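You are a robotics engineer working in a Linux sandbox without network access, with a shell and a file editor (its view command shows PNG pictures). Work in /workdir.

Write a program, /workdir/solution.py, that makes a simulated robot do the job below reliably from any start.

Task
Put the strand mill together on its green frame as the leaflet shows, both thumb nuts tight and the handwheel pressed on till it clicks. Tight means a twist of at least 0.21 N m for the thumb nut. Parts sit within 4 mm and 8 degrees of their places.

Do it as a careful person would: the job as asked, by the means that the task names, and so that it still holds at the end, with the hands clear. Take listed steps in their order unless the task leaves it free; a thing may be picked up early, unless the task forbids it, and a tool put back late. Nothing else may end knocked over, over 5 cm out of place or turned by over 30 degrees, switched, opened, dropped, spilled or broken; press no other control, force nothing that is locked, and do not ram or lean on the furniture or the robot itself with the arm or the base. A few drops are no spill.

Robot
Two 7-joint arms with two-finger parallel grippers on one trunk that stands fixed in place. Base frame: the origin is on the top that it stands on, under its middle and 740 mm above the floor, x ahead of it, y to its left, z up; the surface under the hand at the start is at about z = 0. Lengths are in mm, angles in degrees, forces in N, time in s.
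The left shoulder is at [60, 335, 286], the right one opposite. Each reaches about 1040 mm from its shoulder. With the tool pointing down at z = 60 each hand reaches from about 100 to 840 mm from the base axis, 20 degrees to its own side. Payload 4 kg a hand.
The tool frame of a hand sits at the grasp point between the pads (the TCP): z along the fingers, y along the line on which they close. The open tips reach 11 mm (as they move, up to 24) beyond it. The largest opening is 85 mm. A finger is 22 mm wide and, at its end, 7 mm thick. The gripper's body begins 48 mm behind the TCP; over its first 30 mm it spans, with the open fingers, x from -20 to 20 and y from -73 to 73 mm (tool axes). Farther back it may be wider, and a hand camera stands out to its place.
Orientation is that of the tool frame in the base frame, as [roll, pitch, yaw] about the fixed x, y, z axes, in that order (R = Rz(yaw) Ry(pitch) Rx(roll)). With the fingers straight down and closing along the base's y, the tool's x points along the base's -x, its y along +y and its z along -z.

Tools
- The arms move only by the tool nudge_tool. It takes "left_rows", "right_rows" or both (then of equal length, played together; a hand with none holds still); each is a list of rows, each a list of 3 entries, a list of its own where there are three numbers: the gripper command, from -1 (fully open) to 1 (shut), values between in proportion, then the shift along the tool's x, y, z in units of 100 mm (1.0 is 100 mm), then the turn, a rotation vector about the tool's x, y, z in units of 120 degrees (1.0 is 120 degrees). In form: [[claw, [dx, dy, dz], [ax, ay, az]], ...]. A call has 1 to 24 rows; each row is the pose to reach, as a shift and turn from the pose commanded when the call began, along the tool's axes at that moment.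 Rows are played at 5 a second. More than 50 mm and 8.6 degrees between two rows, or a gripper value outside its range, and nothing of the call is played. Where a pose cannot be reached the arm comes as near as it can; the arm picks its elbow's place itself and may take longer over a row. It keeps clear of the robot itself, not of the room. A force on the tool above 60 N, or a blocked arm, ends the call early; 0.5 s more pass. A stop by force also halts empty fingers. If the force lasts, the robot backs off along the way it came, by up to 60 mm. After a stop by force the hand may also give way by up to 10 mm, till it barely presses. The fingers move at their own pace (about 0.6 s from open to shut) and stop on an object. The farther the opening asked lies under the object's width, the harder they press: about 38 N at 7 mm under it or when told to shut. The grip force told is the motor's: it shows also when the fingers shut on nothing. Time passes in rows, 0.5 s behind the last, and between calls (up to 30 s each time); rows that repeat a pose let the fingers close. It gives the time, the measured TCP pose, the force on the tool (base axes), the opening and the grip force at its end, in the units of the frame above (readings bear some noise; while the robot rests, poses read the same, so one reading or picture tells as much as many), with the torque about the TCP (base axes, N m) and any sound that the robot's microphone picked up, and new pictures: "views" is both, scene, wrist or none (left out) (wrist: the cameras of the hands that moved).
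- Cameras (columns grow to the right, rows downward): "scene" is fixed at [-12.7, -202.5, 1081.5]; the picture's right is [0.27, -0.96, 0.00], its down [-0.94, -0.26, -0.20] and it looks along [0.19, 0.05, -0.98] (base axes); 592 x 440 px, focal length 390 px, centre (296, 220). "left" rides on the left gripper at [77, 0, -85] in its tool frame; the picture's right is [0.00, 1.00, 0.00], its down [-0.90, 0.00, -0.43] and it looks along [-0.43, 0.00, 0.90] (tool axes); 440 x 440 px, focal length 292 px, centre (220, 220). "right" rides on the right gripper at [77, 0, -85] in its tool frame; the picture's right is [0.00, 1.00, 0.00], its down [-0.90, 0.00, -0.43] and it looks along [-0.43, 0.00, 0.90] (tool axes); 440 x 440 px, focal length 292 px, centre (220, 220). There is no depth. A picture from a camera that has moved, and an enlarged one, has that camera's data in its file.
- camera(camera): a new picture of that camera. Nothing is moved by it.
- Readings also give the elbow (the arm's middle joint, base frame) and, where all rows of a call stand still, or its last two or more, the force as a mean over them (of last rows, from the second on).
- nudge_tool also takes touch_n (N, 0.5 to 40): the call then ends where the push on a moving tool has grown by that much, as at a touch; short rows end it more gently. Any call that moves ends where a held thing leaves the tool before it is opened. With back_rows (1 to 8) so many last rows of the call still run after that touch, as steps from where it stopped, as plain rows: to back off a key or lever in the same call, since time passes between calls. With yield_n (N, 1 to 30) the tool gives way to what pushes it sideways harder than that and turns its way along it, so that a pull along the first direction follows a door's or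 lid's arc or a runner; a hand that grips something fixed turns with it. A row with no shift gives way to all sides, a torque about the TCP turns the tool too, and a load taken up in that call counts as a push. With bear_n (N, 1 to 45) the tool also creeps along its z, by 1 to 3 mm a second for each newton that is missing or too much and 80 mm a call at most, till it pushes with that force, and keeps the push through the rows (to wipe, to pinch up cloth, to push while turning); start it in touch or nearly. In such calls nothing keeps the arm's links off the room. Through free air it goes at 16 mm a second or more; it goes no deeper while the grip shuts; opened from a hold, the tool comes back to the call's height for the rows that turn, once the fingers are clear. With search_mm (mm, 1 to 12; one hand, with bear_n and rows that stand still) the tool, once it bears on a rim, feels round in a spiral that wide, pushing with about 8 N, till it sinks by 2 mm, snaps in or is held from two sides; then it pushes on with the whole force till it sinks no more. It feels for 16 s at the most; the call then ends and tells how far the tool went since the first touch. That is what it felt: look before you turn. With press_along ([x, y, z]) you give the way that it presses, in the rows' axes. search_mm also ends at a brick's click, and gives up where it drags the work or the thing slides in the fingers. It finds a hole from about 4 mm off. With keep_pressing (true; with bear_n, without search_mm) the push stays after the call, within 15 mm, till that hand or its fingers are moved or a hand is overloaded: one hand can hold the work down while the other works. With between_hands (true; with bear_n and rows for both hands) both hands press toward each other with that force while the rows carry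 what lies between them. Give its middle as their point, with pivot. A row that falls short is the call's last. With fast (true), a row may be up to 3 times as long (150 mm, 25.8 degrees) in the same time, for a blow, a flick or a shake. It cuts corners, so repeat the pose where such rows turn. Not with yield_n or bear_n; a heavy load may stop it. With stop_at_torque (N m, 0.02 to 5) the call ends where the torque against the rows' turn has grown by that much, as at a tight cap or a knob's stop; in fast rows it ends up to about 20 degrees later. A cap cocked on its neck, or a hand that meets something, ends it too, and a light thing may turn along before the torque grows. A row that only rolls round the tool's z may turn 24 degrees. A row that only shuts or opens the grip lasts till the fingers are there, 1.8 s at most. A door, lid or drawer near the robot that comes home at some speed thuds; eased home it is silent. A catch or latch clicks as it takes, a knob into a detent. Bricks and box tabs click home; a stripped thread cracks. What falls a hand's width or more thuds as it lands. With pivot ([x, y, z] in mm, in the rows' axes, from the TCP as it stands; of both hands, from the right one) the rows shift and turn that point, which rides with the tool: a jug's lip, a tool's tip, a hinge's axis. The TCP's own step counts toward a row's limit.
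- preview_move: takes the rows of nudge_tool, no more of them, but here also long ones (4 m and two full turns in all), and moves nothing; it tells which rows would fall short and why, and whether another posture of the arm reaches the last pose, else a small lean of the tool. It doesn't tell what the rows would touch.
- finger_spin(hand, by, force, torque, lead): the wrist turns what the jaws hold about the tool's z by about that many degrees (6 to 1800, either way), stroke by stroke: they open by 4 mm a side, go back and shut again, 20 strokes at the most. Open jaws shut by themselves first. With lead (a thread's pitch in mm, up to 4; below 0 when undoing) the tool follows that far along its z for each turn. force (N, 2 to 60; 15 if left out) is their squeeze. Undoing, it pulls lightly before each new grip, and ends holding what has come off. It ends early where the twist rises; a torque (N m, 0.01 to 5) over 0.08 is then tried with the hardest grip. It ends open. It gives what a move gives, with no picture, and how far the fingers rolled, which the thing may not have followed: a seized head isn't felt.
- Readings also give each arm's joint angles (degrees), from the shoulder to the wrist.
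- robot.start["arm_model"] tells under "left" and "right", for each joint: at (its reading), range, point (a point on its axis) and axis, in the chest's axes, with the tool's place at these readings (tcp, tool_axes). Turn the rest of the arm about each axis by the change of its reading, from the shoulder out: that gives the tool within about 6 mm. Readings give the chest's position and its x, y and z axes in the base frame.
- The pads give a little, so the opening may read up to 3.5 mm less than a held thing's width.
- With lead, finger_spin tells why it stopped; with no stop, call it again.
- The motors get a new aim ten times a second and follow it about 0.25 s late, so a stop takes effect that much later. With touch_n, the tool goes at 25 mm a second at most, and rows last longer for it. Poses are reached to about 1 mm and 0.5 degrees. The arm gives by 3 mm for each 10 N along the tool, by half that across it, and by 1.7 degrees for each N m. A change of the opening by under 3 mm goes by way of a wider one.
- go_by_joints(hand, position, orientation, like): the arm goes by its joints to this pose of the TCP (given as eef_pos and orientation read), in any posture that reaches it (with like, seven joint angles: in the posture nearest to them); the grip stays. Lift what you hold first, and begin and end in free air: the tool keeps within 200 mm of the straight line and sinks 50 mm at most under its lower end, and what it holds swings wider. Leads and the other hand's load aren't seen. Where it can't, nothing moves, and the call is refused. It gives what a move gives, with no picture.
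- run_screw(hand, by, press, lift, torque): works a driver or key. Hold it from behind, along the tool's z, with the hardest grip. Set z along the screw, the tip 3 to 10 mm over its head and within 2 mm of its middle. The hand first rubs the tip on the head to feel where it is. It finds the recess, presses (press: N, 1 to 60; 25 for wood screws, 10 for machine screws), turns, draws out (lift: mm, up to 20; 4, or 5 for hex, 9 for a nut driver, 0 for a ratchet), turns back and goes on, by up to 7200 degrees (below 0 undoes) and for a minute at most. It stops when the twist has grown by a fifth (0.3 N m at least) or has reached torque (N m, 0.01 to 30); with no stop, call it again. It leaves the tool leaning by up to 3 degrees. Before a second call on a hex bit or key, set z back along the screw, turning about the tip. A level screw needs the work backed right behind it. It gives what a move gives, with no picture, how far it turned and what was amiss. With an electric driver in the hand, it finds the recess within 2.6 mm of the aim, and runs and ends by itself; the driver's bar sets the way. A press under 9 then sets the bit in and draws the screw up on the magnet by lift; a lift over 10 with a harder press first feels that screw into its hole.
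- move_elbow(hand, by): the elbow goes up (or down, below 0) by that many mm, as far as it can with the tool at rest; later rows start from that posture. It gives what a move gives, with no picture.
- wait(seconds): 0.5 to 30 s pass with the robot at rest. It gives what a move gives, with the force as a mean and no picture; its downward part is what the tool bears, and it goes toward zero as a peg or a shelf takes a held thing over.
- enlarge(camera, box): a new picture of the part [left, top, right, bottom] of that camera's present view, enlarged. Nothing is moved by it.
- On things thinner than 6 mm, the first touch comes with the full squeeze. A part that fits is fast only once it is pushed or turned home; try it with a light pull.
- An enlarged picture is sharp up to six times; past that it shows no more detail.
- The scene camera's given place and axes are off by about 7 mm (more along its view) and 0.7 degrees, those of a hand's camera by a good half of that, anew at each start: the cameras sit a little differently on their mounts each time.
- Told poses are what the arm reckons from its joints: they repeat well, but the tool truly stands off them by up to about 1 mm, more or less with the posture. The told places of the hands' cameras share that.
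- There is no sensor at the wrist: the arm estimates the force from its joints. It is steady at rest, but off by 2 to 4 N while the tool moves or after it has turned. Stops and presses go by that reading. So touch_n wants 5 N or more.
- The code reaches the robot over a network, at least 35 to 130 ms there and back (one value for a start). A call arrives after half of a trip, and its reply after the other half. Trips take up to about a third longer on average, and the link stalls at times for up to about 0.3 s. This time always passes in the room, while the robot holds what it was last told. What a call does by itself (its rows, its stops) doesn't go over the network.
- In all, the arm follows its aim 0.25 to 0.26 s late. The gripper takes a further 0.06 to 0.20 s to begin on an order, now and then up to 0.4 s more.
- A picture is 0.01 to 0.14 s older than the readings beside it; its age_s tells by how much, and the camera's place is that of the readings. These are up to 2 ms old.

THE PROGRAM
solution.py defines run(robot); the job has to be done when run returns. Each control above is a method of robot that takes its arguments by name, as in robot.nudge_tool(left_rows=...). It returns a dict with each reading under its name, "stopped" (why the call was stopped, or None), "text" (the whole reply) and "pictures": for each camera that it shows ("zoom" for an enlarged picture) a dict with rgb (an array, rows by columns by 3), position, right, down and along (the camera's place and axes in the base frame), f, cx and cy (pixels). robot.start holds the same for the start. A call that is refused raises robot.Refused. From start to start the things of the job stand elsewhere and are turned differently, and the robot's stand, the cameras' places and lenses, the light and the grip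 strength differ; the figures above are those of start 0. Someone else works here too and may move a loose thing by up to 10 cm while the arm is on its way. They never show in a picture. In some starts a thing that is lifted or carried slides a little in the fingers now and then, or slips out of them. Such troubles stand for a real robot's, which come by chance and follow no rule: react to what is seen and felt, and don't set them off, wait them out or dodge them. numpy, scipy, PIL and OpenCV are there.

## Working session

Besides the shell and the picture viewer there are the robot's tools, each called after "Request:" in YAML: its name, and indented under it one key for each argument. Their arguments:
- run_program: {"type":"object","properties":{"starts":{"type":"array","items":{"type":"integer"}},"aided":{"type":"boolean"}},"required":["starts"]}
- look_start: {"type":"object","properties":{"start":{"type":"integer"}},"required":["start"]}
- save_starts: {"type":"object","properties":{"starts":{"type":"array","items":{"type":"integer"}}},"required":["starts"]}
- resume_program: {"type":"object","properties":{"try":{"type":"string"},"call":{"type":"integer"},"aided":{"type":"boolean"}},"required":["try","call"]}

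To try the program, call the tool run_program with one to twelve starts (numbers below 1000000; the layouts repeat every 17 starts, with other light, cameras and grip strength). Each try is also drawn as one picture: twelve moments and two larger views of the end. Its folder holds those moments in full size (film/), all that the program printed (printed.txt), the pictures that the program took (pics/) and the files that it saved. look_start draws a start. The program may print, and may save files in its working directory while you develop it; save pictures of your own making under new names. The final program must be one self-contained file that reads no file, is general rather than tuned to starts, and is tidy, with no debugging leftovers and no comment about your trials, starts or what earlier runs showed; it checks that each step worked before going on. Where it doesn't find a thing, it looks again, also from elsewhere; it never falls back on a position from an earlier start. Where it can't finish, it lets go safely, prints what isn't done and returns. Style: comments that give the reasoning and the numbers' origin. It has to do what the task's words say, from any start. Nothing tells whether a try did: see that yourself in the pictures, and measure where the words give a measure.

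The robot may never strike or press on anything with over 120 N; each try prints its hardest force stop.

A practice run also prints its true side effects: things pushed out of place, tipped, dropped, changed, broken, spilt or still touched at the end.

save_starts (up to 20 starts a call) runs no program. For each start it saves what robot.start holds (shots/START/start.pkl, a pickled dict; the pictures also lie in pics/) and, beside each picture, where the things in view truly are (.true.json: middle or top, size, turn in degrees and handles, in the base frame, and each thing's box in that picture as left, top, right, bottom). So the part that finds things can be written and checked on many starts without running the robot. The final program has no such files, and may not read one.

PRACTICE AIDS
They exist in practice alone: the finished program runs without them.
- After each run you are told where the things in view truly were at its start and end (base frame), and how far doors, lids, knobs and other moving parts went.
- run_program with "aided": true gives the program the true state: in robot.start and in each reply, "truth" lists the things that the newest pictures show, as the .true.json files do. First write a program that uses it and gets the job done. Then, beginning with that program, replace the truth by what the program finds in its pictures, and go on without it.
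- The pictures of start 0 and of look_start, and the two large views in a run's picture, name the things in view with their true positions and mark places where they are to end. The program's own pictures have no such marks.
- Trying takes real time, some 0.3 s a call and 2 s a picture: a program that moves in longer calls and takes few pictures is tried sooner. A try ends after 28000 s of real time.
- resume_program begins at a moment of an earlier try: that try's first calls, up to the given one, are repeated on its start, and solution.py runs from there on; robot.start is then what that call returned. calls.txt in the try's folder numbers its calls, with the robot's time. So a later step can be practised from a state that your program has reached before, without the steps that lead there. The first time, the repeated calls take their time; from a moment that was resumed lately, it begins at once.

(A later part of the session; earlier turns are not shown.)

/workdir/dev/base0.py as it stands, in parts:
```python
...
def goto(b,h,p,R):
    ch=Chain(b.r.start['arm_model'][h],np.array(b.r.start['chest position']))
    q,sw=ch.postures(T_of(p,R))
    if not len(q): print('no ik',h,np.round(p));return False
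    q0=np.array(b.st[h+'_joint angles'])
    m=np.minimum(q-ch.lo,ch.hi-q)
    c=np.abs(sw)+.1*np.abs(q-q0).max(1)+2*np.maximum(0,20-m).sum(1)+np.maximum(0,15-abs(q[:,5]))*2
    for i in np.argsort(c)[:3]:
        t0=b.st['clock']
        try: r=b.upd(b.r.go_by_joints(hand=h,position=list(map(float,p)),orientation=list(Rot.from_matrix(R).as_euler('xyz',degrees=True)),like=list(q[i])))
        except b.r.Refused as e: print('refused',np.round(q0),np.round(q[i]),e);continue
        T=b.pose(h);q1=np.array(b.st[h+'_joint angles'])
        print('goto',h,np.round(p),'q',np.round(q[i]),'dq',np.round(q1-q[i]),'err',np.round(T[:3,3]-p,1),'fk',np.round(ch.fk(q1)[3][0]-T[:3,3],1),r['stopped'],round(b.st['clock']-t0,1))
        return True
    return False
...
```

View /workdir/tmp/m.png

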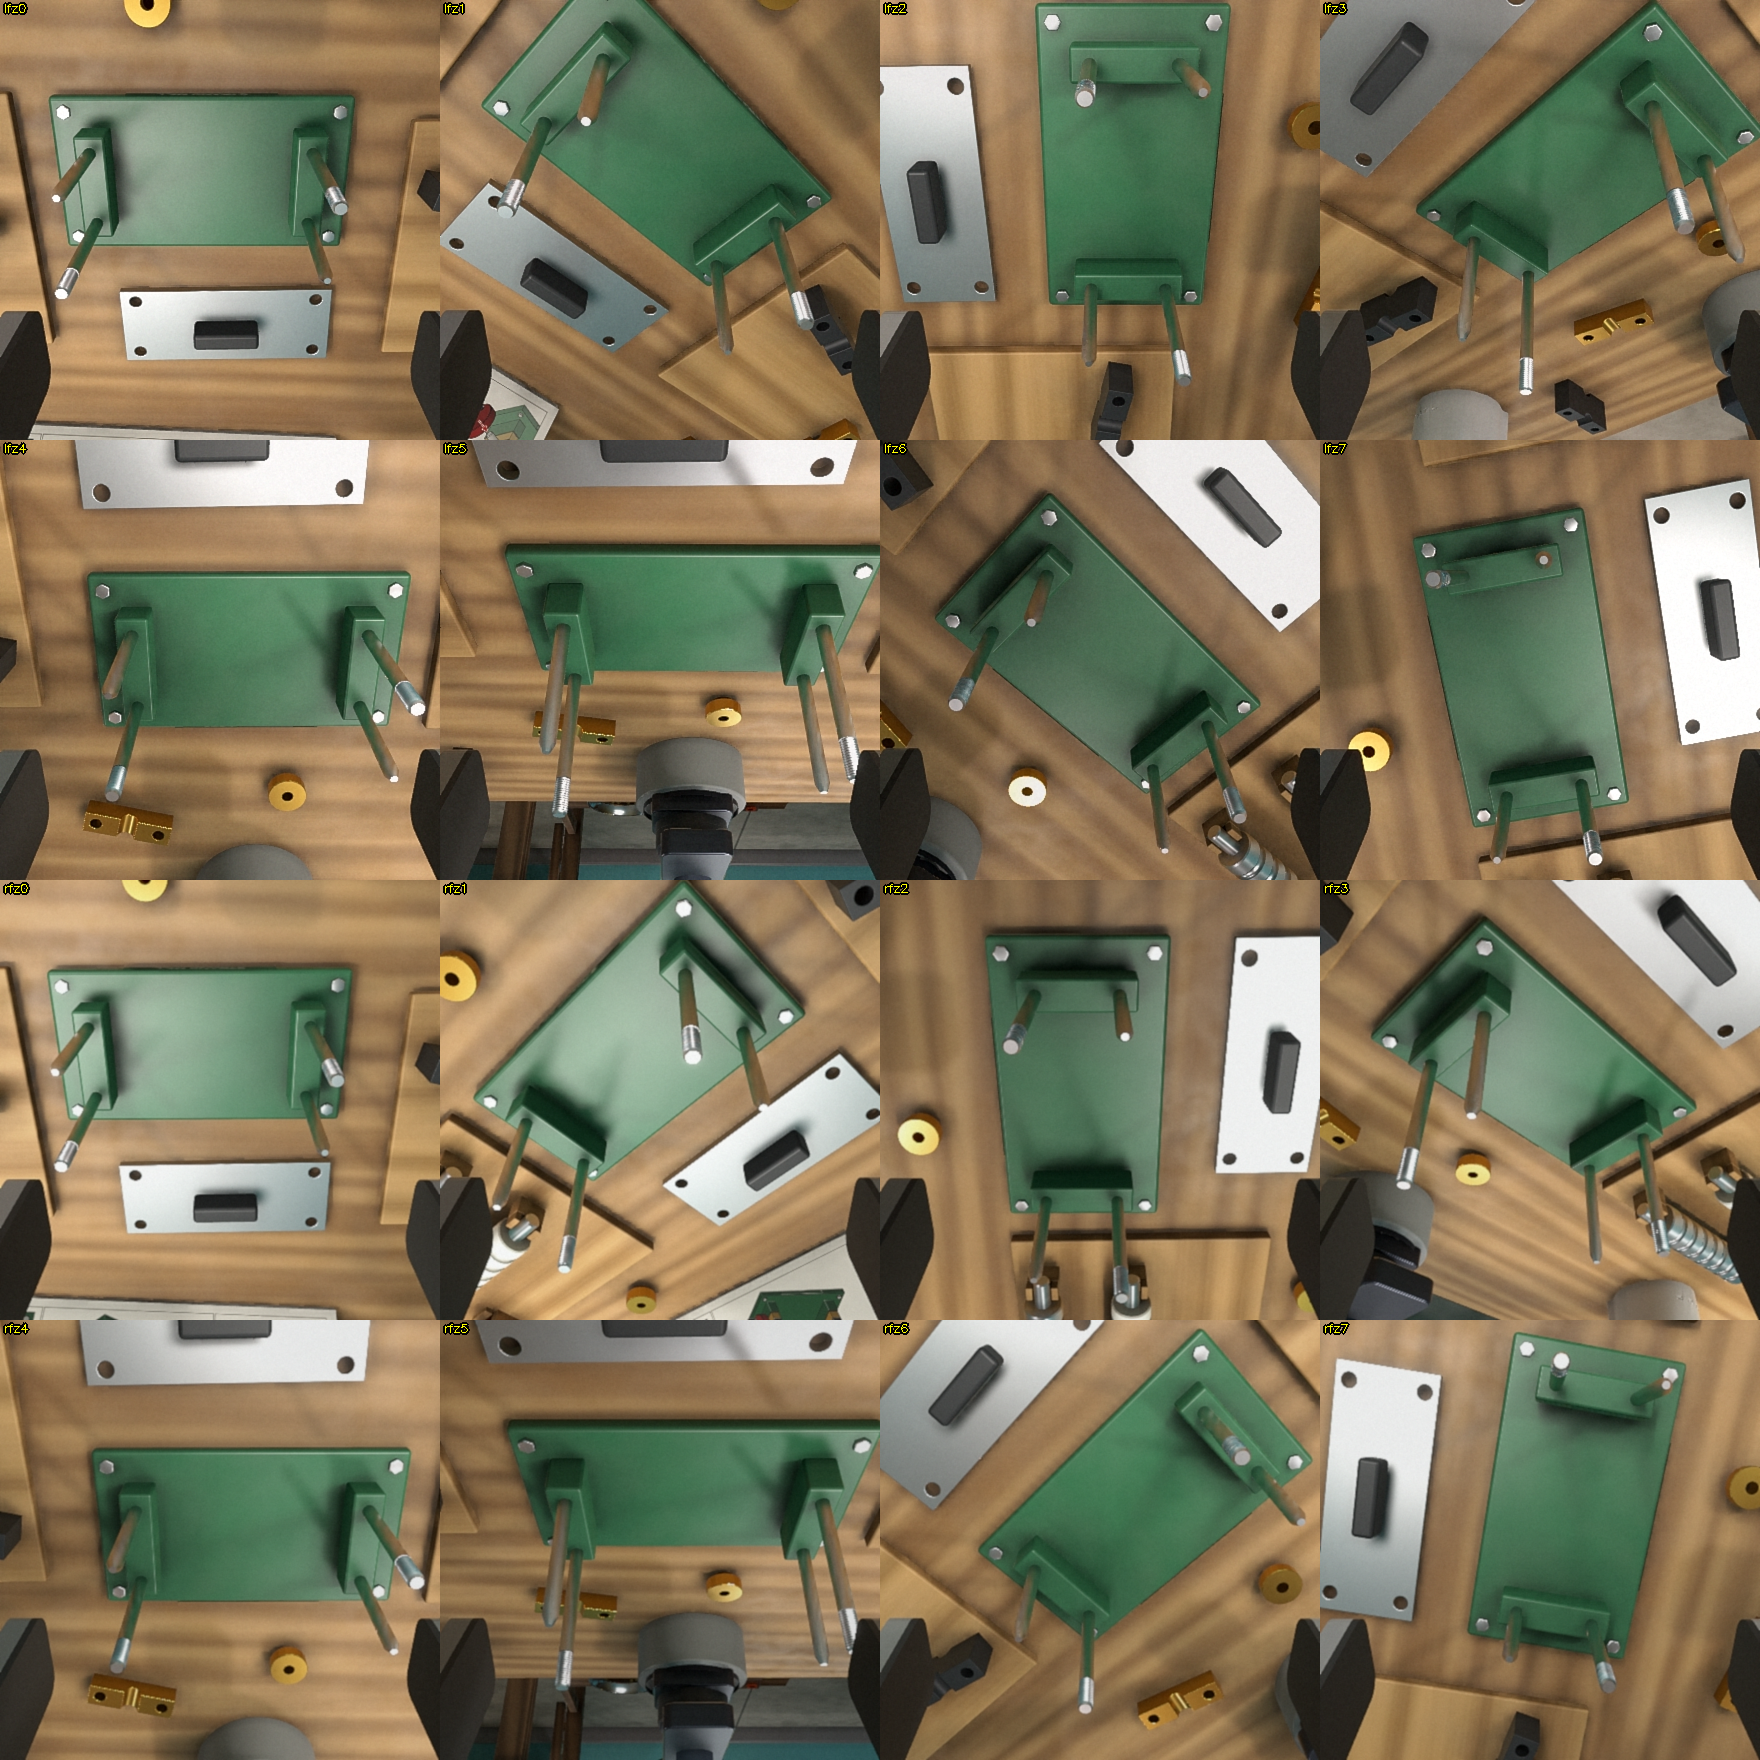

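View /workdir/tmp/n.png

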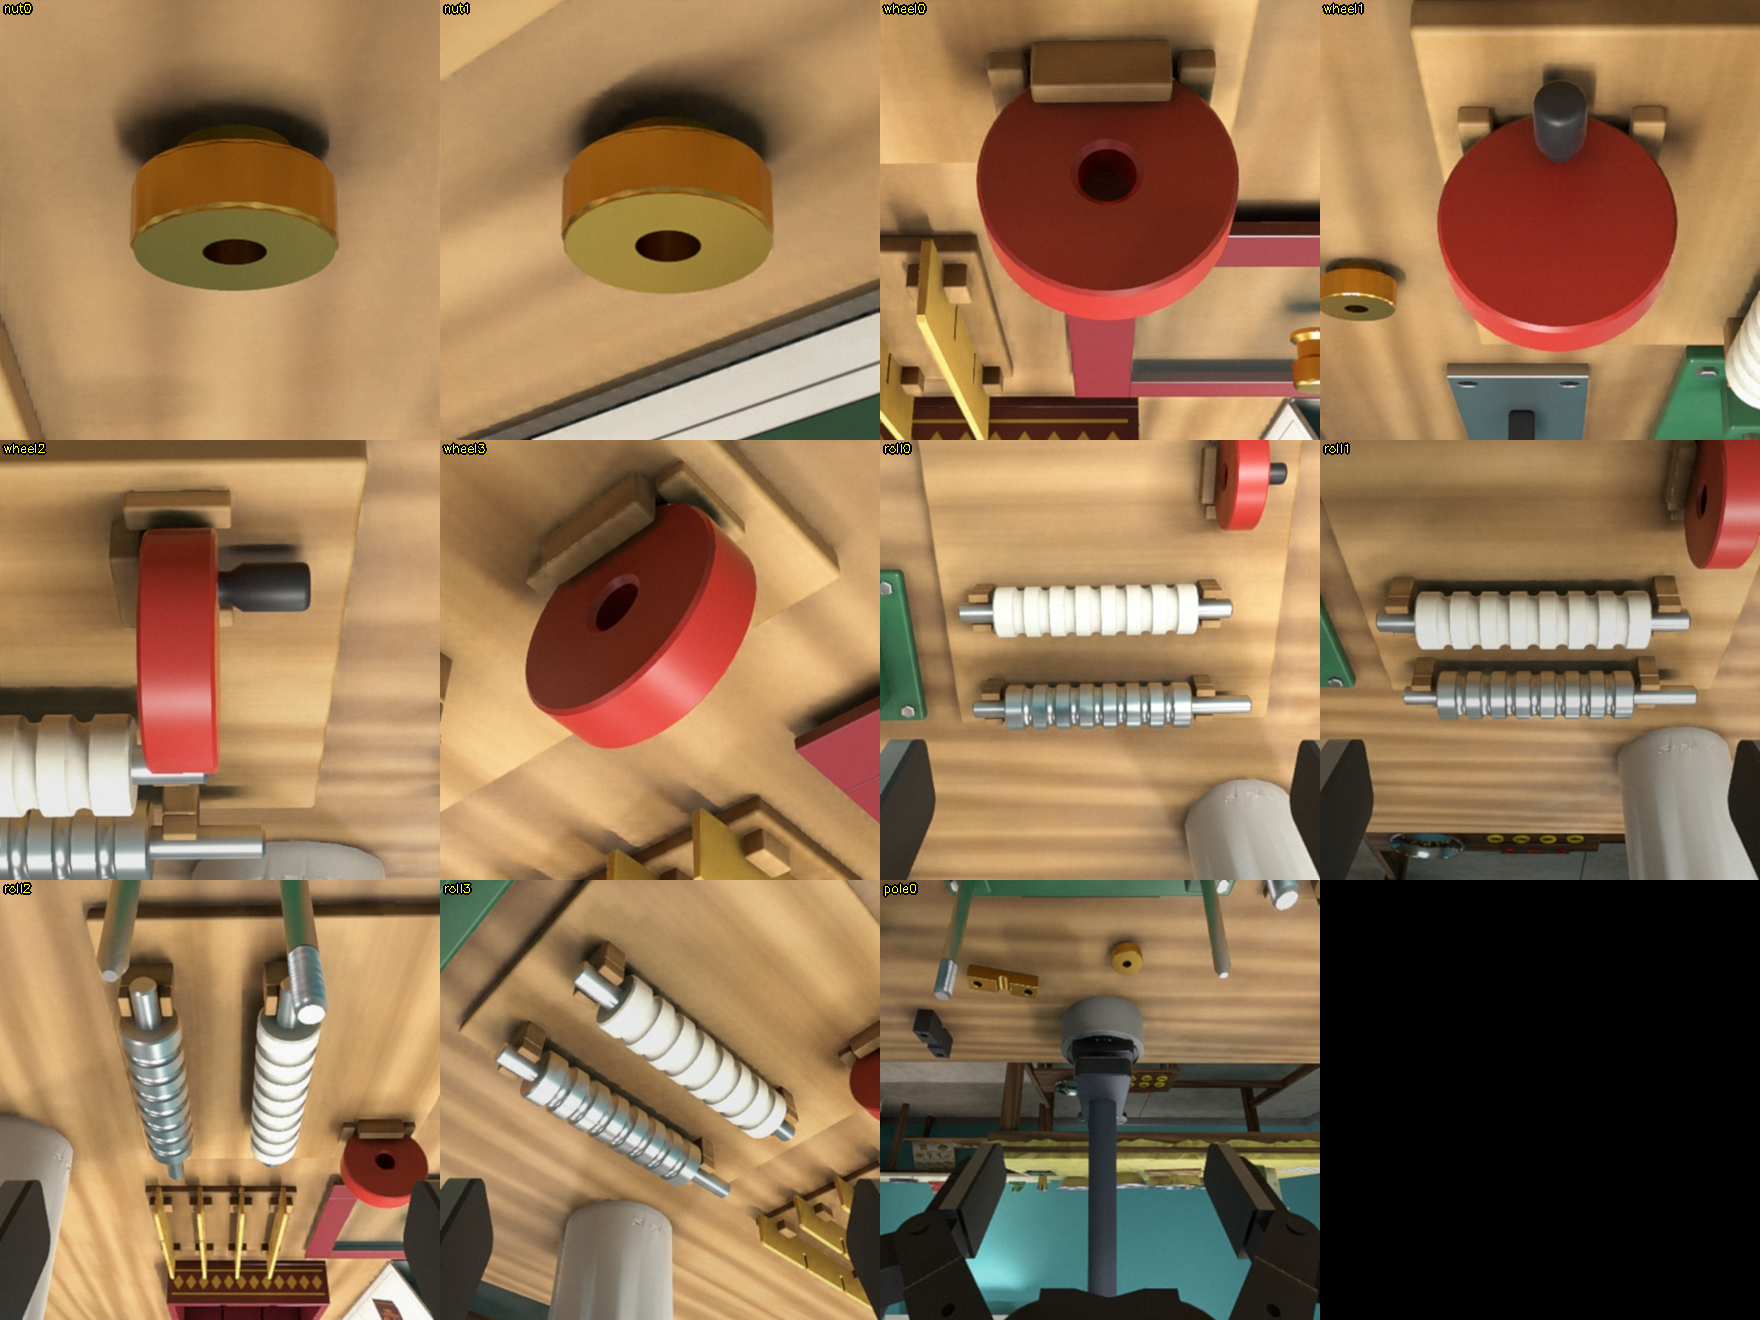

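```bash
cd /workdir; mkdir -p src; cat > src/10_geometry.py <<'E'
import itertools

import cv2
import numpy as np
from scipy.spatial.transform import Rotation

# ---------------------------------------------------------------------------
# Geometry. Lengths are in mm, angles in degrees, poses are 4 x 4 matrices.
# ---------------------------------------------------------------------------

X, Y, Z = np.eye(3)


def unit(v):
    return v / np.maximum(np.linalg.norm(v, axis=-1, keepdims=True), 1e-9)


def spin(axis, angle):
    """Rotation matrices about a unit axis, for one angle or an array of them."""
    a = np.radians(np.asarray(angle, float))[..., None, None]
    k = np.array([[0, -axis[2], axis[1]], [axis[2], 0, -axis[0]], [-axis[1], axis[0], 0]])
    return np.eye(3) + np.sin(a) * k + (1 - np.cos(a)) * (k @ k)


def pose_of(position=(0, 0, 0), axes=np.eye(3)):
    pose = np.eye(4)
    pose[:3, :3], pose[:3, 3] = axes, position
    return pose


def shift(x=0.0, y=0.0, z=0.0):
    return pose_of((x, y, z))


def turn(axis, angle):
    return pose_of(axes=spin(axis, angle))


def inverse(pose):
    return pose_of(-pose[:3, :3].T @ pose[:3, 3], pose[:3, :3].T)


def apply(pose, points):
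    return np.asarray(points) @ pose[:3, :3].T + pose[:3, 3]


def nudged(pose, step):
    """The pose shifted by step[:3] and turned about its own origin by step[3:] (radians)."""
    return pose_of(pose[:3, 3] + step[:3], Rotation.from_rotvec(step[3:]).as_matrix() @ pose[:3, :3])


def rotvec(pose):
    return Rotation.from_matrix(pose[:3, :3]).as_rotvec(degrees=True)


def between(a, b, share):
    """The pose that share of the straight way from a to b."""
    swing = np.radians(rotvec(b @ inverse(a)))
    return nudged(a, share * np.r_[b[:3, 3] - a[:3, 3], swing])


def gap(a, b):
    """Distance and angle between two poses."""
    return np.linalg.norm(a[:3, 3] - b[:3, 3]), np.linalg.norm(rotvec(inverse(a) @ b))


def angle_between(a, b):
    return np.degrees(np.arccos(np.clip(unit(a) @ unit(b), -1, 1)))


def heading(v):
    return np.degrees(np.arctan2(v[1], v[0]))


class Solid:
    """A box, or a cylinder about its own z, given by its half sizes and its pose."""

    def __init__(self, half, pose, is_round=False):
        self.half, self.pose, self.is_round = np.array(half, float), pose, is_round

    def at(self, pose):
        return Solid(self.half, pose @ self.pose, self.is_round)

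    def distance(self, points):
        """Signed distance of points from the surface."""
        local = np.abs((points - self.pose[:3, 3]) @ self.pose[:3, :3])
        if self.is_round:
            out = np.stack([np.hypot(local[..., 0], local[..., 1]), local[..., 2]], -1) - self.half[1:]
        else:
            out = local - self.half
        return np.linalg.norm(np.maximum(out, 0), axis=-1) + np.minimum(out.max(-1), 0)

    def hides(self, eye, points, grow):
        """Which points this solid, grown by some mm, covers as seen from the eye."""
        start = (points - self.pose[:3, 3]) @ self.pose[:3, :3]
        way = (eye - points) @ self.pose[:3, :3] + 1e-9
        half = self.half + grow
        a, b = (-half - start) / way, (half - start) / way
        enter, leave = np.minimum(a, b), np.maximum(a, b)
        if self.is_round:
            square = (way[..., :2] ** 2).sum(-1)
            middle = -(start[..., :2] * way[..., :2]).sum(-1) / square
            spread = middle ** 2 - ((start[..., :2] ** 2).sum(-1) - half[0] ** 2) / square
            spread = np.sign(spread) * np.sqrt(np.abs(spread))
            enter[..., :2], leave[..., :2] = (middle - spread)[..., None], (middle + spread)[..., None]
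        return np.maximum(enter.max(-1), 0) < np.minimum(leave.min(-1), 1)

    def skin(self, spacing):
        """Points spread over the surface."""
        ticks = [np.linspace(-1, 1, int(np.ceil(2 * h / spacing)) + 1) for h in self.half]
        grid = np.stack(np.meshgrid(*ticks), -1).reshape(-1, 3)
        grid = grid[np.abs(grid).max(1) > 0.999]
        if self.is_round:
            grid[:, :2] = unit(grid[:, :2]) * np.abs(grid[:, :2]).max(1, keepdims=True)
        return apply(self.pose, grid * self.half)


class Shape:
    """What a thing looks like: its solids, and samples along its edges.

    An edge sample has a core point, a tangent, the normals of the two faces that meet there and
    the radius by which the edge is rounded. The side of a cylinder is an edge without faces.
    """

    def __init__(self, spacing):
        self.spacing = spacing
        self.solids = []
        self.samples = np.zeros((0, 13))

    def edge(self, points, tangent, face_a, face_b, radius=0.0):
        columns = [np.broadcast_to(c, points.shape) for c in (tangent, face_a, face_b)]
        core = points - radius * (columns[1] + columns[2])
        self.samples = np.vstack([self.samples, np.column_stack([core, *columns, np.full(len(core), radius)])])

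    def line(self, a, b, face_a, face_b, radius=0.0):
        a, b = np.array(a, float), np.array(b, float)
        count = max(1, round(np.linalg.norm(b - a) / self.spacing))
        self.edge(a + (np.arange(count)[:, None] + 0.5) / count * (b - a), unit(b - a), face_a, face_b, radius)

    def rim(self, centre, face, radius, wall=0, rounding=0.0, keep=None):
        """A circular edge of a flat face; its wall looks outward (1), inward (-1) or is unseen (0)."""
        count = max(10, round(2 * np.pi * radius / self.spacing))
        out = spin(face, (np.arange(count) + 0.5) * 360 / count) @ np.roll(face, 1)
        if keep:
            out = out[keep(centre + radius * out)]
        self.edge(centre + radius * out, np.cross(face, out), face, wall * out if wall else face, rounding)

    def box(self, centre, size, rounding=0.0, foot=True):
        """A box; without its foot edges where it grows out of a face of its own colour."""
        centre, half = np.array(centre, float), np.array(size) / 2
        self.solids.append(Solid(half, pose_of(centre)))
        for along, sign_a, sign_b in itertools.product((X, Y, Z), (-1, 1), (-1, 1)):
            a, b = sign_a * np.roll(along, 1), sign_b * np.roll(along, 2)
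            if foot or (a + b)[2] >= 0:
                self.line(centre + (a + b - along) * half, centre + (a + b + along) * half, a, b, rounding)

    def cylinder(self, a, b, radius, rims=(True, True), rounding=0.0):
        a, b = np.array(a, float), np.array(b, float)
        axis, none = unit(b - a), np.zeros(3)
        axes = np.column_stack([np.roll(axis, 1), np.cross(axis, np.roll(axis, 1)), axis])
        self.solids.append(Solid((radius, radius, np.linalg.norm(b - a) / 2), pose_of((a + b) / 2, axes), True))
        self.line(a, b, none, none, radius)
        self.line(b, a, none, none, radius)
        for wanted, centre, face in zip(rims, (a, b), (-axis, axis)):
            if wanted:
                self.rim(centre, face, radius, 1, rounding)

    def outline(self, eye, stride=1):
        """Edge points, their tangents and which of them show from an eye (or from each of many eyes)."""
        core, tangent, a, b, radius = np.split(self.samples[::stride], [3, 6, 9, 12], axis=1)
        eye = eye[..., None, :]
        sight = unit(eye - core)
        seen_a, seen_b = (sight * a).sum(-1) > 0.03, (sight * b).sum(-1) > 0.03
        side = unit(np.cross(tangent, sight))
        side = np.where((side * (a + b)).sum(-1, keepdims=True) < 0, -side, side)
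        points = core + radius * np.where((seen_a & seen_b)[..., None], unit(a + b), side)
        shown = seen_a | seen_b | ~a.any(1)
        for solid in self.solids:
            shown &= ~solid.hides(eye, points, -0.7)
        return points, tangent, shown

    def at(self, pose):
        return [solid.at(pose) for solid in self.solids]


E
cat > src/30_vision.py <<'E'
# ---------------------------------------------------------------------------
# Seeing. Metal takes any colour from its surroundings, so colour only proposes
# places; what a thing is and how it lies is decided by fitting its edges.
# ---------------------------------------------------------------------------

class View:
    """A picture, the pose of its camera (x right, y down, z along) and the solids in front of it."""

    def __init__(self, picture, mount=np.eye(4), covers=()):
        self.rgb = np.asarray(picture["rgb"])
        self.f, self.centre = picture["f"], np.array([picture["cx"], picture["cy"]]) - 0.5
        axes = np.column_stack([picture[name] for name in ("right", "down", "along")])
        self.told = pose_of(picture["position"], Rotation.from_matrix(axes).as_matrix())
        self.pose = self.told @ mount
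        self.covers = list(covers)
        self.smooth = cv2.GaussianBlur(self.rgb.astype(np.float32), (0, 0), 0.9)

    @property
    def eye(self):
        return self.pose[:3, 3]

    def project(self, points):
        local = (points - self.eye) @ self.pose[:3, :3]
        return self.centre + self.f * local[..., :2] / np.maximum(local[..., 2:], 1)

    def rays(self, pixels):
        flat = (np.asarray(pixels) - self.centre) / self.f
        return np.concatenate([flat, np.ones_like(flat[..., :1])], -1) @ self.pose[:3, :3].T

    def on_plane(self, pixels, height):
        rays = self.rays(pixels)
        return self.eye + rays * (height - self.eye[2]) / np.minimum(rays[..., 2:], -1e-3)

    def shows(self, points, others=()):
        pixels = self.project(points)
        shown = ((pixels > 3) & (pixels < np.array(self.rgb.shape[1::-1]) - 4)).all(-1)
        for solid in [*self.covers, *others]:
            shown &= ~solid.hides(self.eye, points, 0.8)
        return shown


def sample(image, pixels):
    pixels = pixels.astype(np.float32)
    return cv2.remap(image, pixels[..., 0], pixels[..., 1], cv2.INTER_LINEAR, borderMode=cv2.BORDER_REPLICATE)


def match_edges(shape, pose, view, reach, others=()):
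    """Look up to reach mm across each visible edge of the model for an edge in the picture.

    Gives the model points, the directions in which they were compared, how many mm the picture's
    edge lies that way, and how distinct it is (0 where there is none, up to 1).
    """
    points, tangents, shown = shape.outline(apply(inverse(pose), view.eye))
    points, tangents = apply(pose, points[shown]), tangents[shown] @ pose[:3, :3].T
    across = np.cross(tangents, unit(points - view.eye))
    shown = view.shows(points, others) & (np.linalg.norm(across, axis=1) > 0.3)
    points, tangents, across = points[shown], tangents[shown], unit(across[shown])
    if not len(points):
        return points, across, np.zeros(0), np.zeros(0)
    pixels = view.project(points)
    along = unit(view.project(points + tangents) - pixels)
    normal = along[:, ::-1] * [1, -1]
    scale = ((view.project(points + across) - pixels) * normal).sum(1)
    span = max(reach * np.abs(scale).mean(), 1.5)
    steps = np.arange(-np.ceil(span) - 2, np.ceil(span) + 3)
    line = pixels[:, None] + steps[:, None] * normal[:, None]
    profile = sum(sample(view.smooth, line + k * along[:, None]) for k in (-2, 0, 2)) / 3
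    slope = np.linalg.norm(profile[:, 2:] - profile[:, :-2], axis=2) / 2
    before, here, after = slope[:, :-2], slope[:, 1:-1], slope[:, 2:]
    # Grain and wood figure stay under 2.5 grey levels a pixel; glints must not outvote plain edges.
    strength = np.where((here >= before) & (here > after) & (here > 2.5), here / (here + 8), 0)
    best = np.arange(len(points)), (strength * np.exp(-(steps[2:-2] / span) ** 2)).argmax(1)
    bend = np.minimum(before[best] - 2 * here[best] + after[best], -1e-3)
    offset = steps[2:-2][best[1]] + np.clip((before[best] - after[best]) / (2 * bend), -0.5, 0.5)
    return points, across, offset / scale, strength[best]


def edge_weights(offset, strength, reach):
    return strength / (1 + (offset / (0.3 * reach)) ** 2)


def levers(points, across, origin):
    """How far each point moves across its edge for a shift, and for a turn about the origin."""
    return np.hstack([across, np.cross(points - origin, across)])


E
cat > dev/tools.py <<'E'
import glob,pickle,sys,time,json
import numpy as np,cv2
np.set_printoptions(precision=2,suppress=True,linewidth=180)
for _f in sorted(glob.glob('/workdir/src/*.py')): exec(compile(open(_f).read(),_f,'exec'))
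def draw(view,items,scale=1,others=()):
    im=cv2.resize(np.ascontiguousarray(view.rgb[:,:,::-1]),None,fx=scale,fy=scale,interpolation=cv2.INTER_CUBIC)
    for shape,pose in items:
        P,a,off,st=match_edges(shape,pose,view,1.0,others)
        for p,o,s in zip((view.project(P)+.5)*scale-.5,off,st):
            cv2.circle(im,tuple(int(round(v*16)) for v in p),12,(255,255,0) if s>0 and abs(o)<.6 else (255,0,255),-1,cv2.LINE_AA,4)
    return im
def sheet(ims,cols,out='/workdir/tmp/m.png',labels=None):
    h=max(i.shape[0] for i in ims);w=max(i.shape[1] for i in ims)
    M=np.zeros(((len(ims)+cols-1)//cols*h,cols*w,3),np.uint8)
    for k,i in enumerate(ims):
        i=np.ascontiguousarray(i)
        if labels: cv2.putText(i,str(labels[k]),(3,12),0,0.4,(0,0,0),3);cv2.putText(i,str(labels[k]),(3,12),0,0.4,(0,255,255),1)
        M[k//cols*h:k//cols*h+i.shape[0],k%cols*w:k%cols*w+i.shape[1]]=i
    cv2.imwrite(out,M)
def pp(T): return '%s %s'%(T[:3,3].round(2),Rotation.from_matrix(T[:3,:3]).as_euler('xyz',degrees=True).round(2))
def dim_jac(make,dims,pose,view,P,A):
    from scipy.spatial import cKDTree
    eye=apply(inverse(pose),view.eye)
    p0=apply(pose,make(**dims).outline(eye)[0]);idx=cKDTree(p0).query(P)[1];J=[]
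    for k in dims:
        for e in (1e-3,-1e-3):
            p1=apply(pose,make(**dict(dims,**{k:dims[k]+e})).outline(eye)[0])
            if len(p1)==len(p0): break
        J.append(((p1-p0)[idx]*A).sum(1)/e)
    return np.array(J).T.reshape(len(P),len(dims))
def measure(make,dims,poses,views,mounts,reaches,free_mount=True,slack=(.5,.1)):
    # views: (view, hand, pose index)
    n=len(views);nd=len(dims);o_m=6*len(poses);o_d=o_m+12;o_v=o_d+nd;N=o_v+6*n
    sl=[np.zeros(6) for v in views]
    for reach in reaches:
        H=np.eye(N)*1e-3;g=np.zeros(N);rms=[]
        for i,(v,h,k) in enumerate(views):
            v.pose=nudged(v.told@mounts[h],sl[i])
            P,A,off,st=match_edges(make(**dims),poses[k],v,reach)
            w=edge_weights(off,st,reach)/.3**2/3
            J=np.zeros((len(P),N));J[:,6*k:6*k+6]=levers(P,A,poses[k][:3,3]);c=-levers(P,A,v.eye)
            m=o_m+6*(h=='right');R=v.pose[:3,:3]
            if free_mount: J[:,m:m+6]=np.hstack([c[:,:3]@R,c[:,3:]@R])
            J[:,o_v+6*i:o_v+6*i+6]=c
            if reach<=2.5 and nd: J[:,o_d:o_v]=dim_jac(make,dims,poses[k],v,P,A)
            H+=J.T@(J*w[:,None]);g+=J.T@(w*off);rms.append(np.median(abs(off[st>0])))
            pr=1/np.repeat([slack[0],np.radians(slack[1])],3)**2;s=slice(o_v+6*i,o_v+6*i+6)
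            H[s,s]+=np.diag(pr);g[s]-=pr*sl[i]
        x=np.linalg.solve(H,g)
        poses=[nudged(p,x[6*k:6*k+6]) for k,p in enumerate(poses)]
        for j,h in enumerate(('left','right')): mounts[h]=mounts[h]@nudged(np.eye(4),x[o_m+6*j:o_m+6*j+6])
        dims={k:dims[k]+x[o_d+j] for j,k in enumerate(dims)}
        for i in range(n): sl[i]+=x[o_v+6*i:o_v+6*i+6]
    print('res',np.array(rms));print({k:round(float(v),2) for k,v in dims.items()})
    for p in poses: print(pp(p))
    return dims,poses,mounts,np.array(sl)*[1,1,1,57.3,57.3,57.3]
E
cat > tmp/a.py <<'E'
exec(open('dev/tools.py').read())
L=pickle.load(open('runs/004_start4/log.pkl','rb'))
def frame(bx=110,by=200,bz=10,px=70,py=20,pz=30,sy=70,sx=24,tall=125,short=115,r=4,boltx=46,bolty=91,boltz=13,boltr=4.6,tr=3.2,sr=2):
    s=Shape(3.0)
    s.box((0,0,bz/2),(bx,by,bz),1.2)
    for e in (-1,1):
        s.box((0,e*sy,(pz+bz)/2),(px,py,pz-bz),1.2,foot=False)
        s.cylinder((-e*sx,e*sy,pz),(-e*sx,e*sy,tall-1),r,(False,False));s.rim(np.array((-e*sx,e*sy,tall)),Z,tr)
        s.cylinder((e*sx,e*sy,pz),(e*sx,e*sy,short-5),r,(False,False));s.rim(np.array((e*sx,e*sy,short)),Z,sr)
        for f in (-1,1): s.rim(np.array((f*boltx,e*bolty,boltz)),Z,boltr)
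    return s
import inspect
dims={k:float(v.default) for k,v in inspect.signature(frame).parameters.items()}
V=[(View(p),p['hand'],0) for p in L if 'fz' in p['name']]
def tri(obs):
    H=np.zeros((3,3));g=np.zeros(3)
    for i,u in obs:
        v=V[i][0];d=unit(v.rays(np.array(u)%440));M=np.eye(3)-np.outer(d,d);H+=M;g+=M@v.eye
    return np.linalg.solve(H,g)
a=tri([(0,(62,293)),(2,(1085,98)),(4,(417,708)),(6,(1239,817))]);b=tri([(0,(341,208)),(2,(1186,381)),(4,(112,796)),(6,(955,705))]);print(a,b)
print(tri([(0,(56,198)),(2,(1202,91)),(4,(393,778)),(6,(1164,850))]))
c=(a+b)/2;dims['tall']=c[2];c[2]=0
dims,poses,mounts,sl=measure(frame,dims,[pose_of(c,spin(Z,heading(b-a)-heading([-24,70])))],V,{'left':np.eye(4),'right':np.eye(4)},[8,8,6,6,4,4,2.5,2.5,2.5,2.5,2,2,1.5,1.5,1,1,1,1])
print(pp(mounts['left']),pp(mounts['right']));print(sl)
pickle.dump(mounts,open('tmp/mounts4.pkl','wb'))
sheet([draw(V[i][0],[(frame(**dims),poses[0])],1.7) for i in (1,5)],2)
E
python3 tmp/a.py
```

```text
[243.57 -59.66 118.29] [194.89  79.38 118.76]
[195.79 -59.77 105.61]
res [0.17 0.16 0.19 0.14 0.15 0.14 0.23 0.14 0.19 0.21 0.25 0.12 0.18 0.2  0.24 0.17]
{'bx': 108.72, 'by': 197.51, 'bz': 9.21, 'px': 69.27, 'py': 19.2, 'pz': 32.62, 'sy': 69.72, 'sx': 23.92, 'tall': 118.79, 'short': 112.29, 'r': 3.85, 'boltx': 44.79, 'bolty': 89.49, 'boltz': 11.6, 'boltr': 4.04, 'tr': 2.94, 'sr': 1.93}
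[219.86   9.39   2.77] [-0.04  0.05 -0.07]
[-1.53  1.05 -2.61] [-0.03 -0.11  0.05] [-1.74  1.55 -4.09] [-0.51 -0.12  0.03]
[[ 0.09 -0.6  -0.48 -0.04 -0.06 -0.06]
 [-0.14 -0.52  0.98 -0.15 -0.08 -0.08]
 [ 0.32 -0.49 -0.03 -0.08  0.02  0.  ]
 [-0.06 -0.15  0.13 -0.06  0.02  0.02]
 [ 0.17 -0.25 -0.11 -0.05 -0.07  0.05]
 [-0.52 -0.26  0.09 -0.04  0.1   0.07]
 [ 0.22 -0.37  0.15 -0.06 -0.03 -0.01]
 [ 0.09 -0.14 -0.58 -0.04  0.04  0.04]
 [ 0.17  0.37 -0.43  0.17  0.   -0.09]
 [-0.32  0.53  0.53  0.06 -0.02  0.05]
 [ 0.33  0.61  0.11  0.02  0.04  0.02]
 [-0.12  0.34  0.11 -0.   -0.01  0.02]
 [-0.1   0.21 -0.04  0.08 -0.12  0.02]
 [-0.26  0.03  0.09  0.07  0.07  0.01]
 [ 0.08  0.14 -0.02  0.12 -0.04 -0.04]
 [ 0.03  0.55 -0.49  0.04  0.05 -0.01]]
```

View /workdir/tmp/m.png

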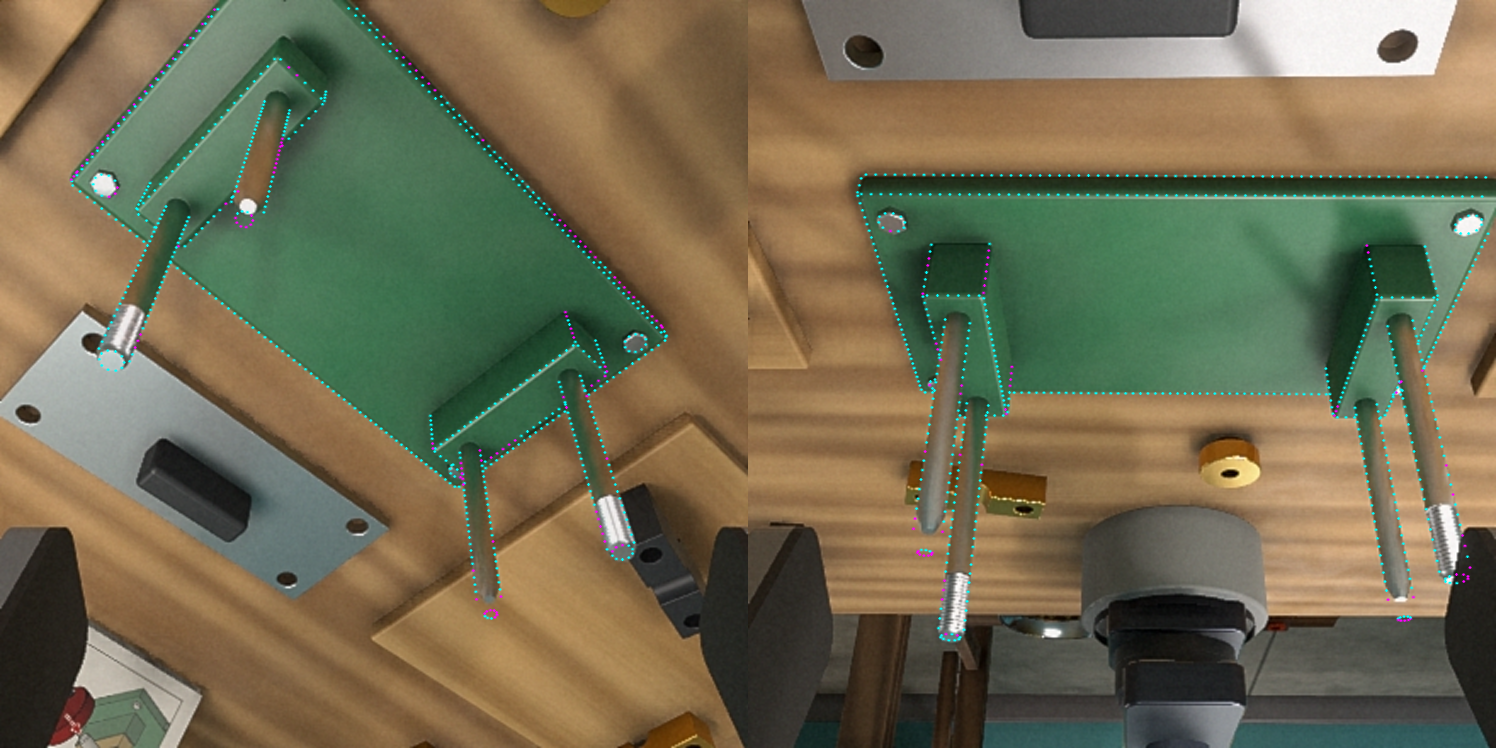

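```bash
cd /workdir; cat > tmp/a.py <<'E'
exec(open('dev/tools.py').read())
import inspect
L=pickle.load(open('runs/004_start4/log.pkl','rb'));L3=pickle.load(open('runs/003_start4/log.pkl','rb'))
def frame(bx=110,by=198,bz=10,px=70,py=20,pz=33,tall=119,short=106,r=4,boltz=12,boltr=4.1,tr=3,sr=2):
    sy=70;sx=24;boltx=45;bolty=90
    s=Shape(3.0)
    s.box((0,0,bz/2),(bx,by,bz),1.2)
    for e in (-1,1):
        s.box((0,e*sy,(pz+bz)/2),(px,py,pz-bz),1.2,foot=False)
        s.cylinder((-e*sx,e*sy,pz),(-e*sx,e*sy,tall-1),r,(False,False));s.rim(np.array((-e*sx,e*sy,tall)),Z,tr)
        s.cylinder((e*sx,e*sy,pz),(e*sx,e*sy,short-5),r,(False,False));s.rim(np.array((e*sx,e*sy,short)),Z,sr)
        for f in (-1,1): s.rim(np.array((f*boltx,e*bolty,boltz)),Z,boltr)
    return s
D=lambda f:{k:float(v.default) for k,v in inspect.signature(f).parameters.items()}
V=[(View(p),p['hand'],0) for p in L+L3 if 'fz' in p['name']]
RS=[6,6,4,4,3,3,2.5,2.5,2.5,2,2,1.5,1.5,1,1,1,1]
dims,poses,mounts,sl=measure(frame,D(frame),[shift(220,9.4,2)],V,pickle.load(open('tmp/mounts4.pkl','rb')),RS[4:])
print(pp(mounts['left']),pp(mounts['right']))
out=[]
def block(h,up,dn,L=66,W=18,hr=4.8,hx=24,g=7,gz=0):
    s=Shape(1.5)
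    for e in (-1,1):
        s.solids.append(Solid(((L/2-g)/2,W/2,h/2),shift(e*(L/2+g)/2)))
        for f in (-1,1): s.line((e*L/2,f*W/2,-h/2),(e*L/2,f*W/2,h/2),e*X,f*Y)
        for f,gr in ((1,up),(-1,dn)):
            s.line((e*L/2,-W/2,f*h/2),(e*L/2,W/2,f*h/2),e*X,f*Z);s.rim(np.array((e*hx,0,f*h/2)),f*Z,hr)
            for k in (-1,1): s.line((e*L/2,k*W/2,f*h/2),(e*g*gr,k*W/2,f*h/2),k*Y,f*Z)
            if gr:
                s.line((e*g,-W/2,f*h/2),(e*g,W/2,f*h/2),f*Z,f*Z)
                s.rim(np.array((0,e*W/2,f*(h/2+gz))),e*Y,g,-1,keep=lambda p:abs(p[:,2])<h/2+gz-.7)
    return s
def brass(h=15.5,L=66,W=18,hr=4.8,hx=24,g=6.8): return block(h,1,0,L,W,hr,hx,g)
def black(h=31,L=66,W=18,hr=4.8,hx=24,g=6.8,gz=0): return block(h,1,1,L,W,hr,hx,g,gz)
def nut(R=14,h=10,hr=4.3,br=9):
    s=Shape(1.5);s.cylinder((0,0,-h),(0,0,0),R,rounding=.7);s.rim(np.zeros(3),Z,hr);s.cylinder((0,0,-15),(0,0,-h),br,(True,False));return s
def wheel(R=28,t=16,hr=6.4,ch=8,e=19,kr=6,kl=22):
    s=Shape(2);s.cylinder((0,-t/2,0),(0,t/2,0),R,rounding=1);s.rim(np.array([0,t/2-1.5,0]),Y,hr);s.rim(np.array([0,t/2,0]),Y,ch);s.cylinder((0,-t/2-kl,-e),(0,-t/2-8,-e),kr,(True,False),1.5);return s
def plate(L=164,W=66,t=5,hr=5,hl=48,hw=12,H=29):
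    s=Shape(2.5);s.box((0,0,t/2),(W,L,t));s.box((0,0,(t+H)/2),(hw,hl,H-t),2)
    for e in (-1,1):
        for f in (-1,1): s.rim(np.array((24*e,70*f,t)),Z,hr)
    return s
def roller(long,R,B,r,a,pitch,gw):
    s=Shape(2.);s.cylinder((0,B,0),(0,a,0),r,(False,True),.8);s.cylinder((0,-long,0),(0,-B,0),r,(True,False),.8)
    c=[-B]+[k*pitch+e*gw/2 for k in range(-3,4) for e in (-1,1)]+[B]
    for y0,y1 in zip(c[::2],c[1::2]): s.cylinder((0,y0,0),(0,y1,0),R)
    s.solids.append(Solid((R-3,R-3,B),turn(X,90),True))
    return s
def white(R=15,B=58,r=6,a=82,pitch=14.5,gw=6): return roller(a,R,B,r,a,pitch,gw)
def silver(long=100,R=15,B=58,r=6,a=82,pitch=14.5,gw=6): return roller(long,R,B,r,a,pitch,gw)
for f,names,P in [(brass,['brass0','brass1'],pose_of((431,277,8),spin(Z,84))),(brass,['brassup0','brassup1'],pose_of((325,322,18),spin(Z,1)@spin(X,180))),(black,['black0','black1'],pose_of((230,193,26),spin(Z,78))),
   (nut,['nut0','nut1'],shift(404,-170,15)),(wheel,['wheel%d'%i for i in range(4)],pose_of((334,-291,38),spin(Z,1))),(plate,['plate0','plate1','lfz0','rfz0','lfz1','rfz7','lfz7','rfz2'],pose_of((347,27,0),spin(Z,1))),
   (white,['roll%d'%i for i in range(4)],pose_of((257,-214,32),spin(Z,1))),(silver,['roll%d'%i for i in range(4)],pose_of((190,-215,32),spin(Z,1)))]:
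    V=[(View(p),p['hand'],0) for p in L+L3 if p['name'] in names];print(f.__name__)
    dims,poses,_,sl=measure(f,D(f),[P],V,dict(mounts),RS[2:],False)
    out.append(draw(V[0 if f in (nut,wheel,silver) else -1][0],[(f(**dims),poses[0])],1))
sheet(out,4)
E
python3 tmp/a.py
```

```text
res [0.19 0.18 0.2  0.14 0.14 0.14 0.18 0.13 0.21 0.23 0.23 0.14 0.16 0.18 0.2  0.17 0.17 0.14 0.15 0.15 0.16 0.17 0.17]
{'bx': 109.38, 'by': 198.06, 'bz': 9.11, 'px': 69.67, 'py': 19.2, 'pz': 32.58, 'tall': 119.12, 'short': 106.06, 'r': 3.87, 'boltz': 11.32, 'boltr': 4.04, 'tr': 2.96, 'sr': 1.72}
[219.89   9.58   2.64] [-0.05  0.02  0.03]
[-1.97  0.93 -3.68] [-0.05 -0.06 -0.06] [-2.18  1.64 -5.42] [-0.49 -0.05 -0.04]
brass
res [0.05 0.06]
{'h': 20.72, 'L': 61.74, 'W': 16.43, 'hr': 4.46, 'hx': 22.7, 'g': 6.27}
[430.98 277.62  17.1 ] [ 0.05 -1.14 84.14]
brass
res [0.02 0.02]
{'h': -0.07, 'L': 66.12, 'W': 17.74, 'hr': 4.8, 'hx': 24.26, 'g': 8.17}
[324.26 321.23  24.49] [-177.34    0.31    0.6 ]
black
res [0.06 0.03]
{'h': 31.44, 'L': 65.84, 'W': 17.89, 'hr': 4.69, 'hx': 24.04, 'g': 6.65, 'gz': 0.17}
[229.93 192.48  25.53] [ 0.2   0.04 77.87]
nut
res [0.06 0.07 0.08 0.06]
{'R': 13.72, 'h': 10.35, 'hr': 4.31, 'br': 8.18}
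[ 403.26 -170.95   15.81] [ -0.1   -0.25 -83.8 ]
wheel
res [0.11 0.09 0.1  0.24 0.09 0.17]
{'R': 28.04, 't': 15.83, 'hr': 6.4, 'ch': 6.21, 'e': 17.6, 'kr': 5.81, 'kl': 22.09}
[ 333.74 -291.66   39.36] [0.65 2.03 0.77]
plate
res [0.08 0.14 0.15 0.1  0.14 0.09 0.12 0.11]
{'L': 163.69, 'W': 65.81, 't': 6.83, 'hr': 4.65, 'hl': 49.02, 'hw': 13.2, 'H': 28.82}
[347.5   25.68   1.23] [ 0.13 -0.09  0.95]
white
res [0.23 0.24 0.16 0.13]
{'R': 15.04, 'B': 59.14, 'r': 5.47, 'a': 81.6, 'pitch': 15.03, 'gw': 6.8}
[ 256.18 -214.69   33.19] [-179.9    58.03 -179.02]
silver
res [0.17 0.11 0.17 0.16]
{'long': 98.78, 'R': 14.82, 'B': 58.72, 'r': 5.72, 'a': 81.42, 'pitch': 15.0, 'gw': 7.1}
[ 189.5  -215.35   33.71] [-0.1   3.93  0.89]
```

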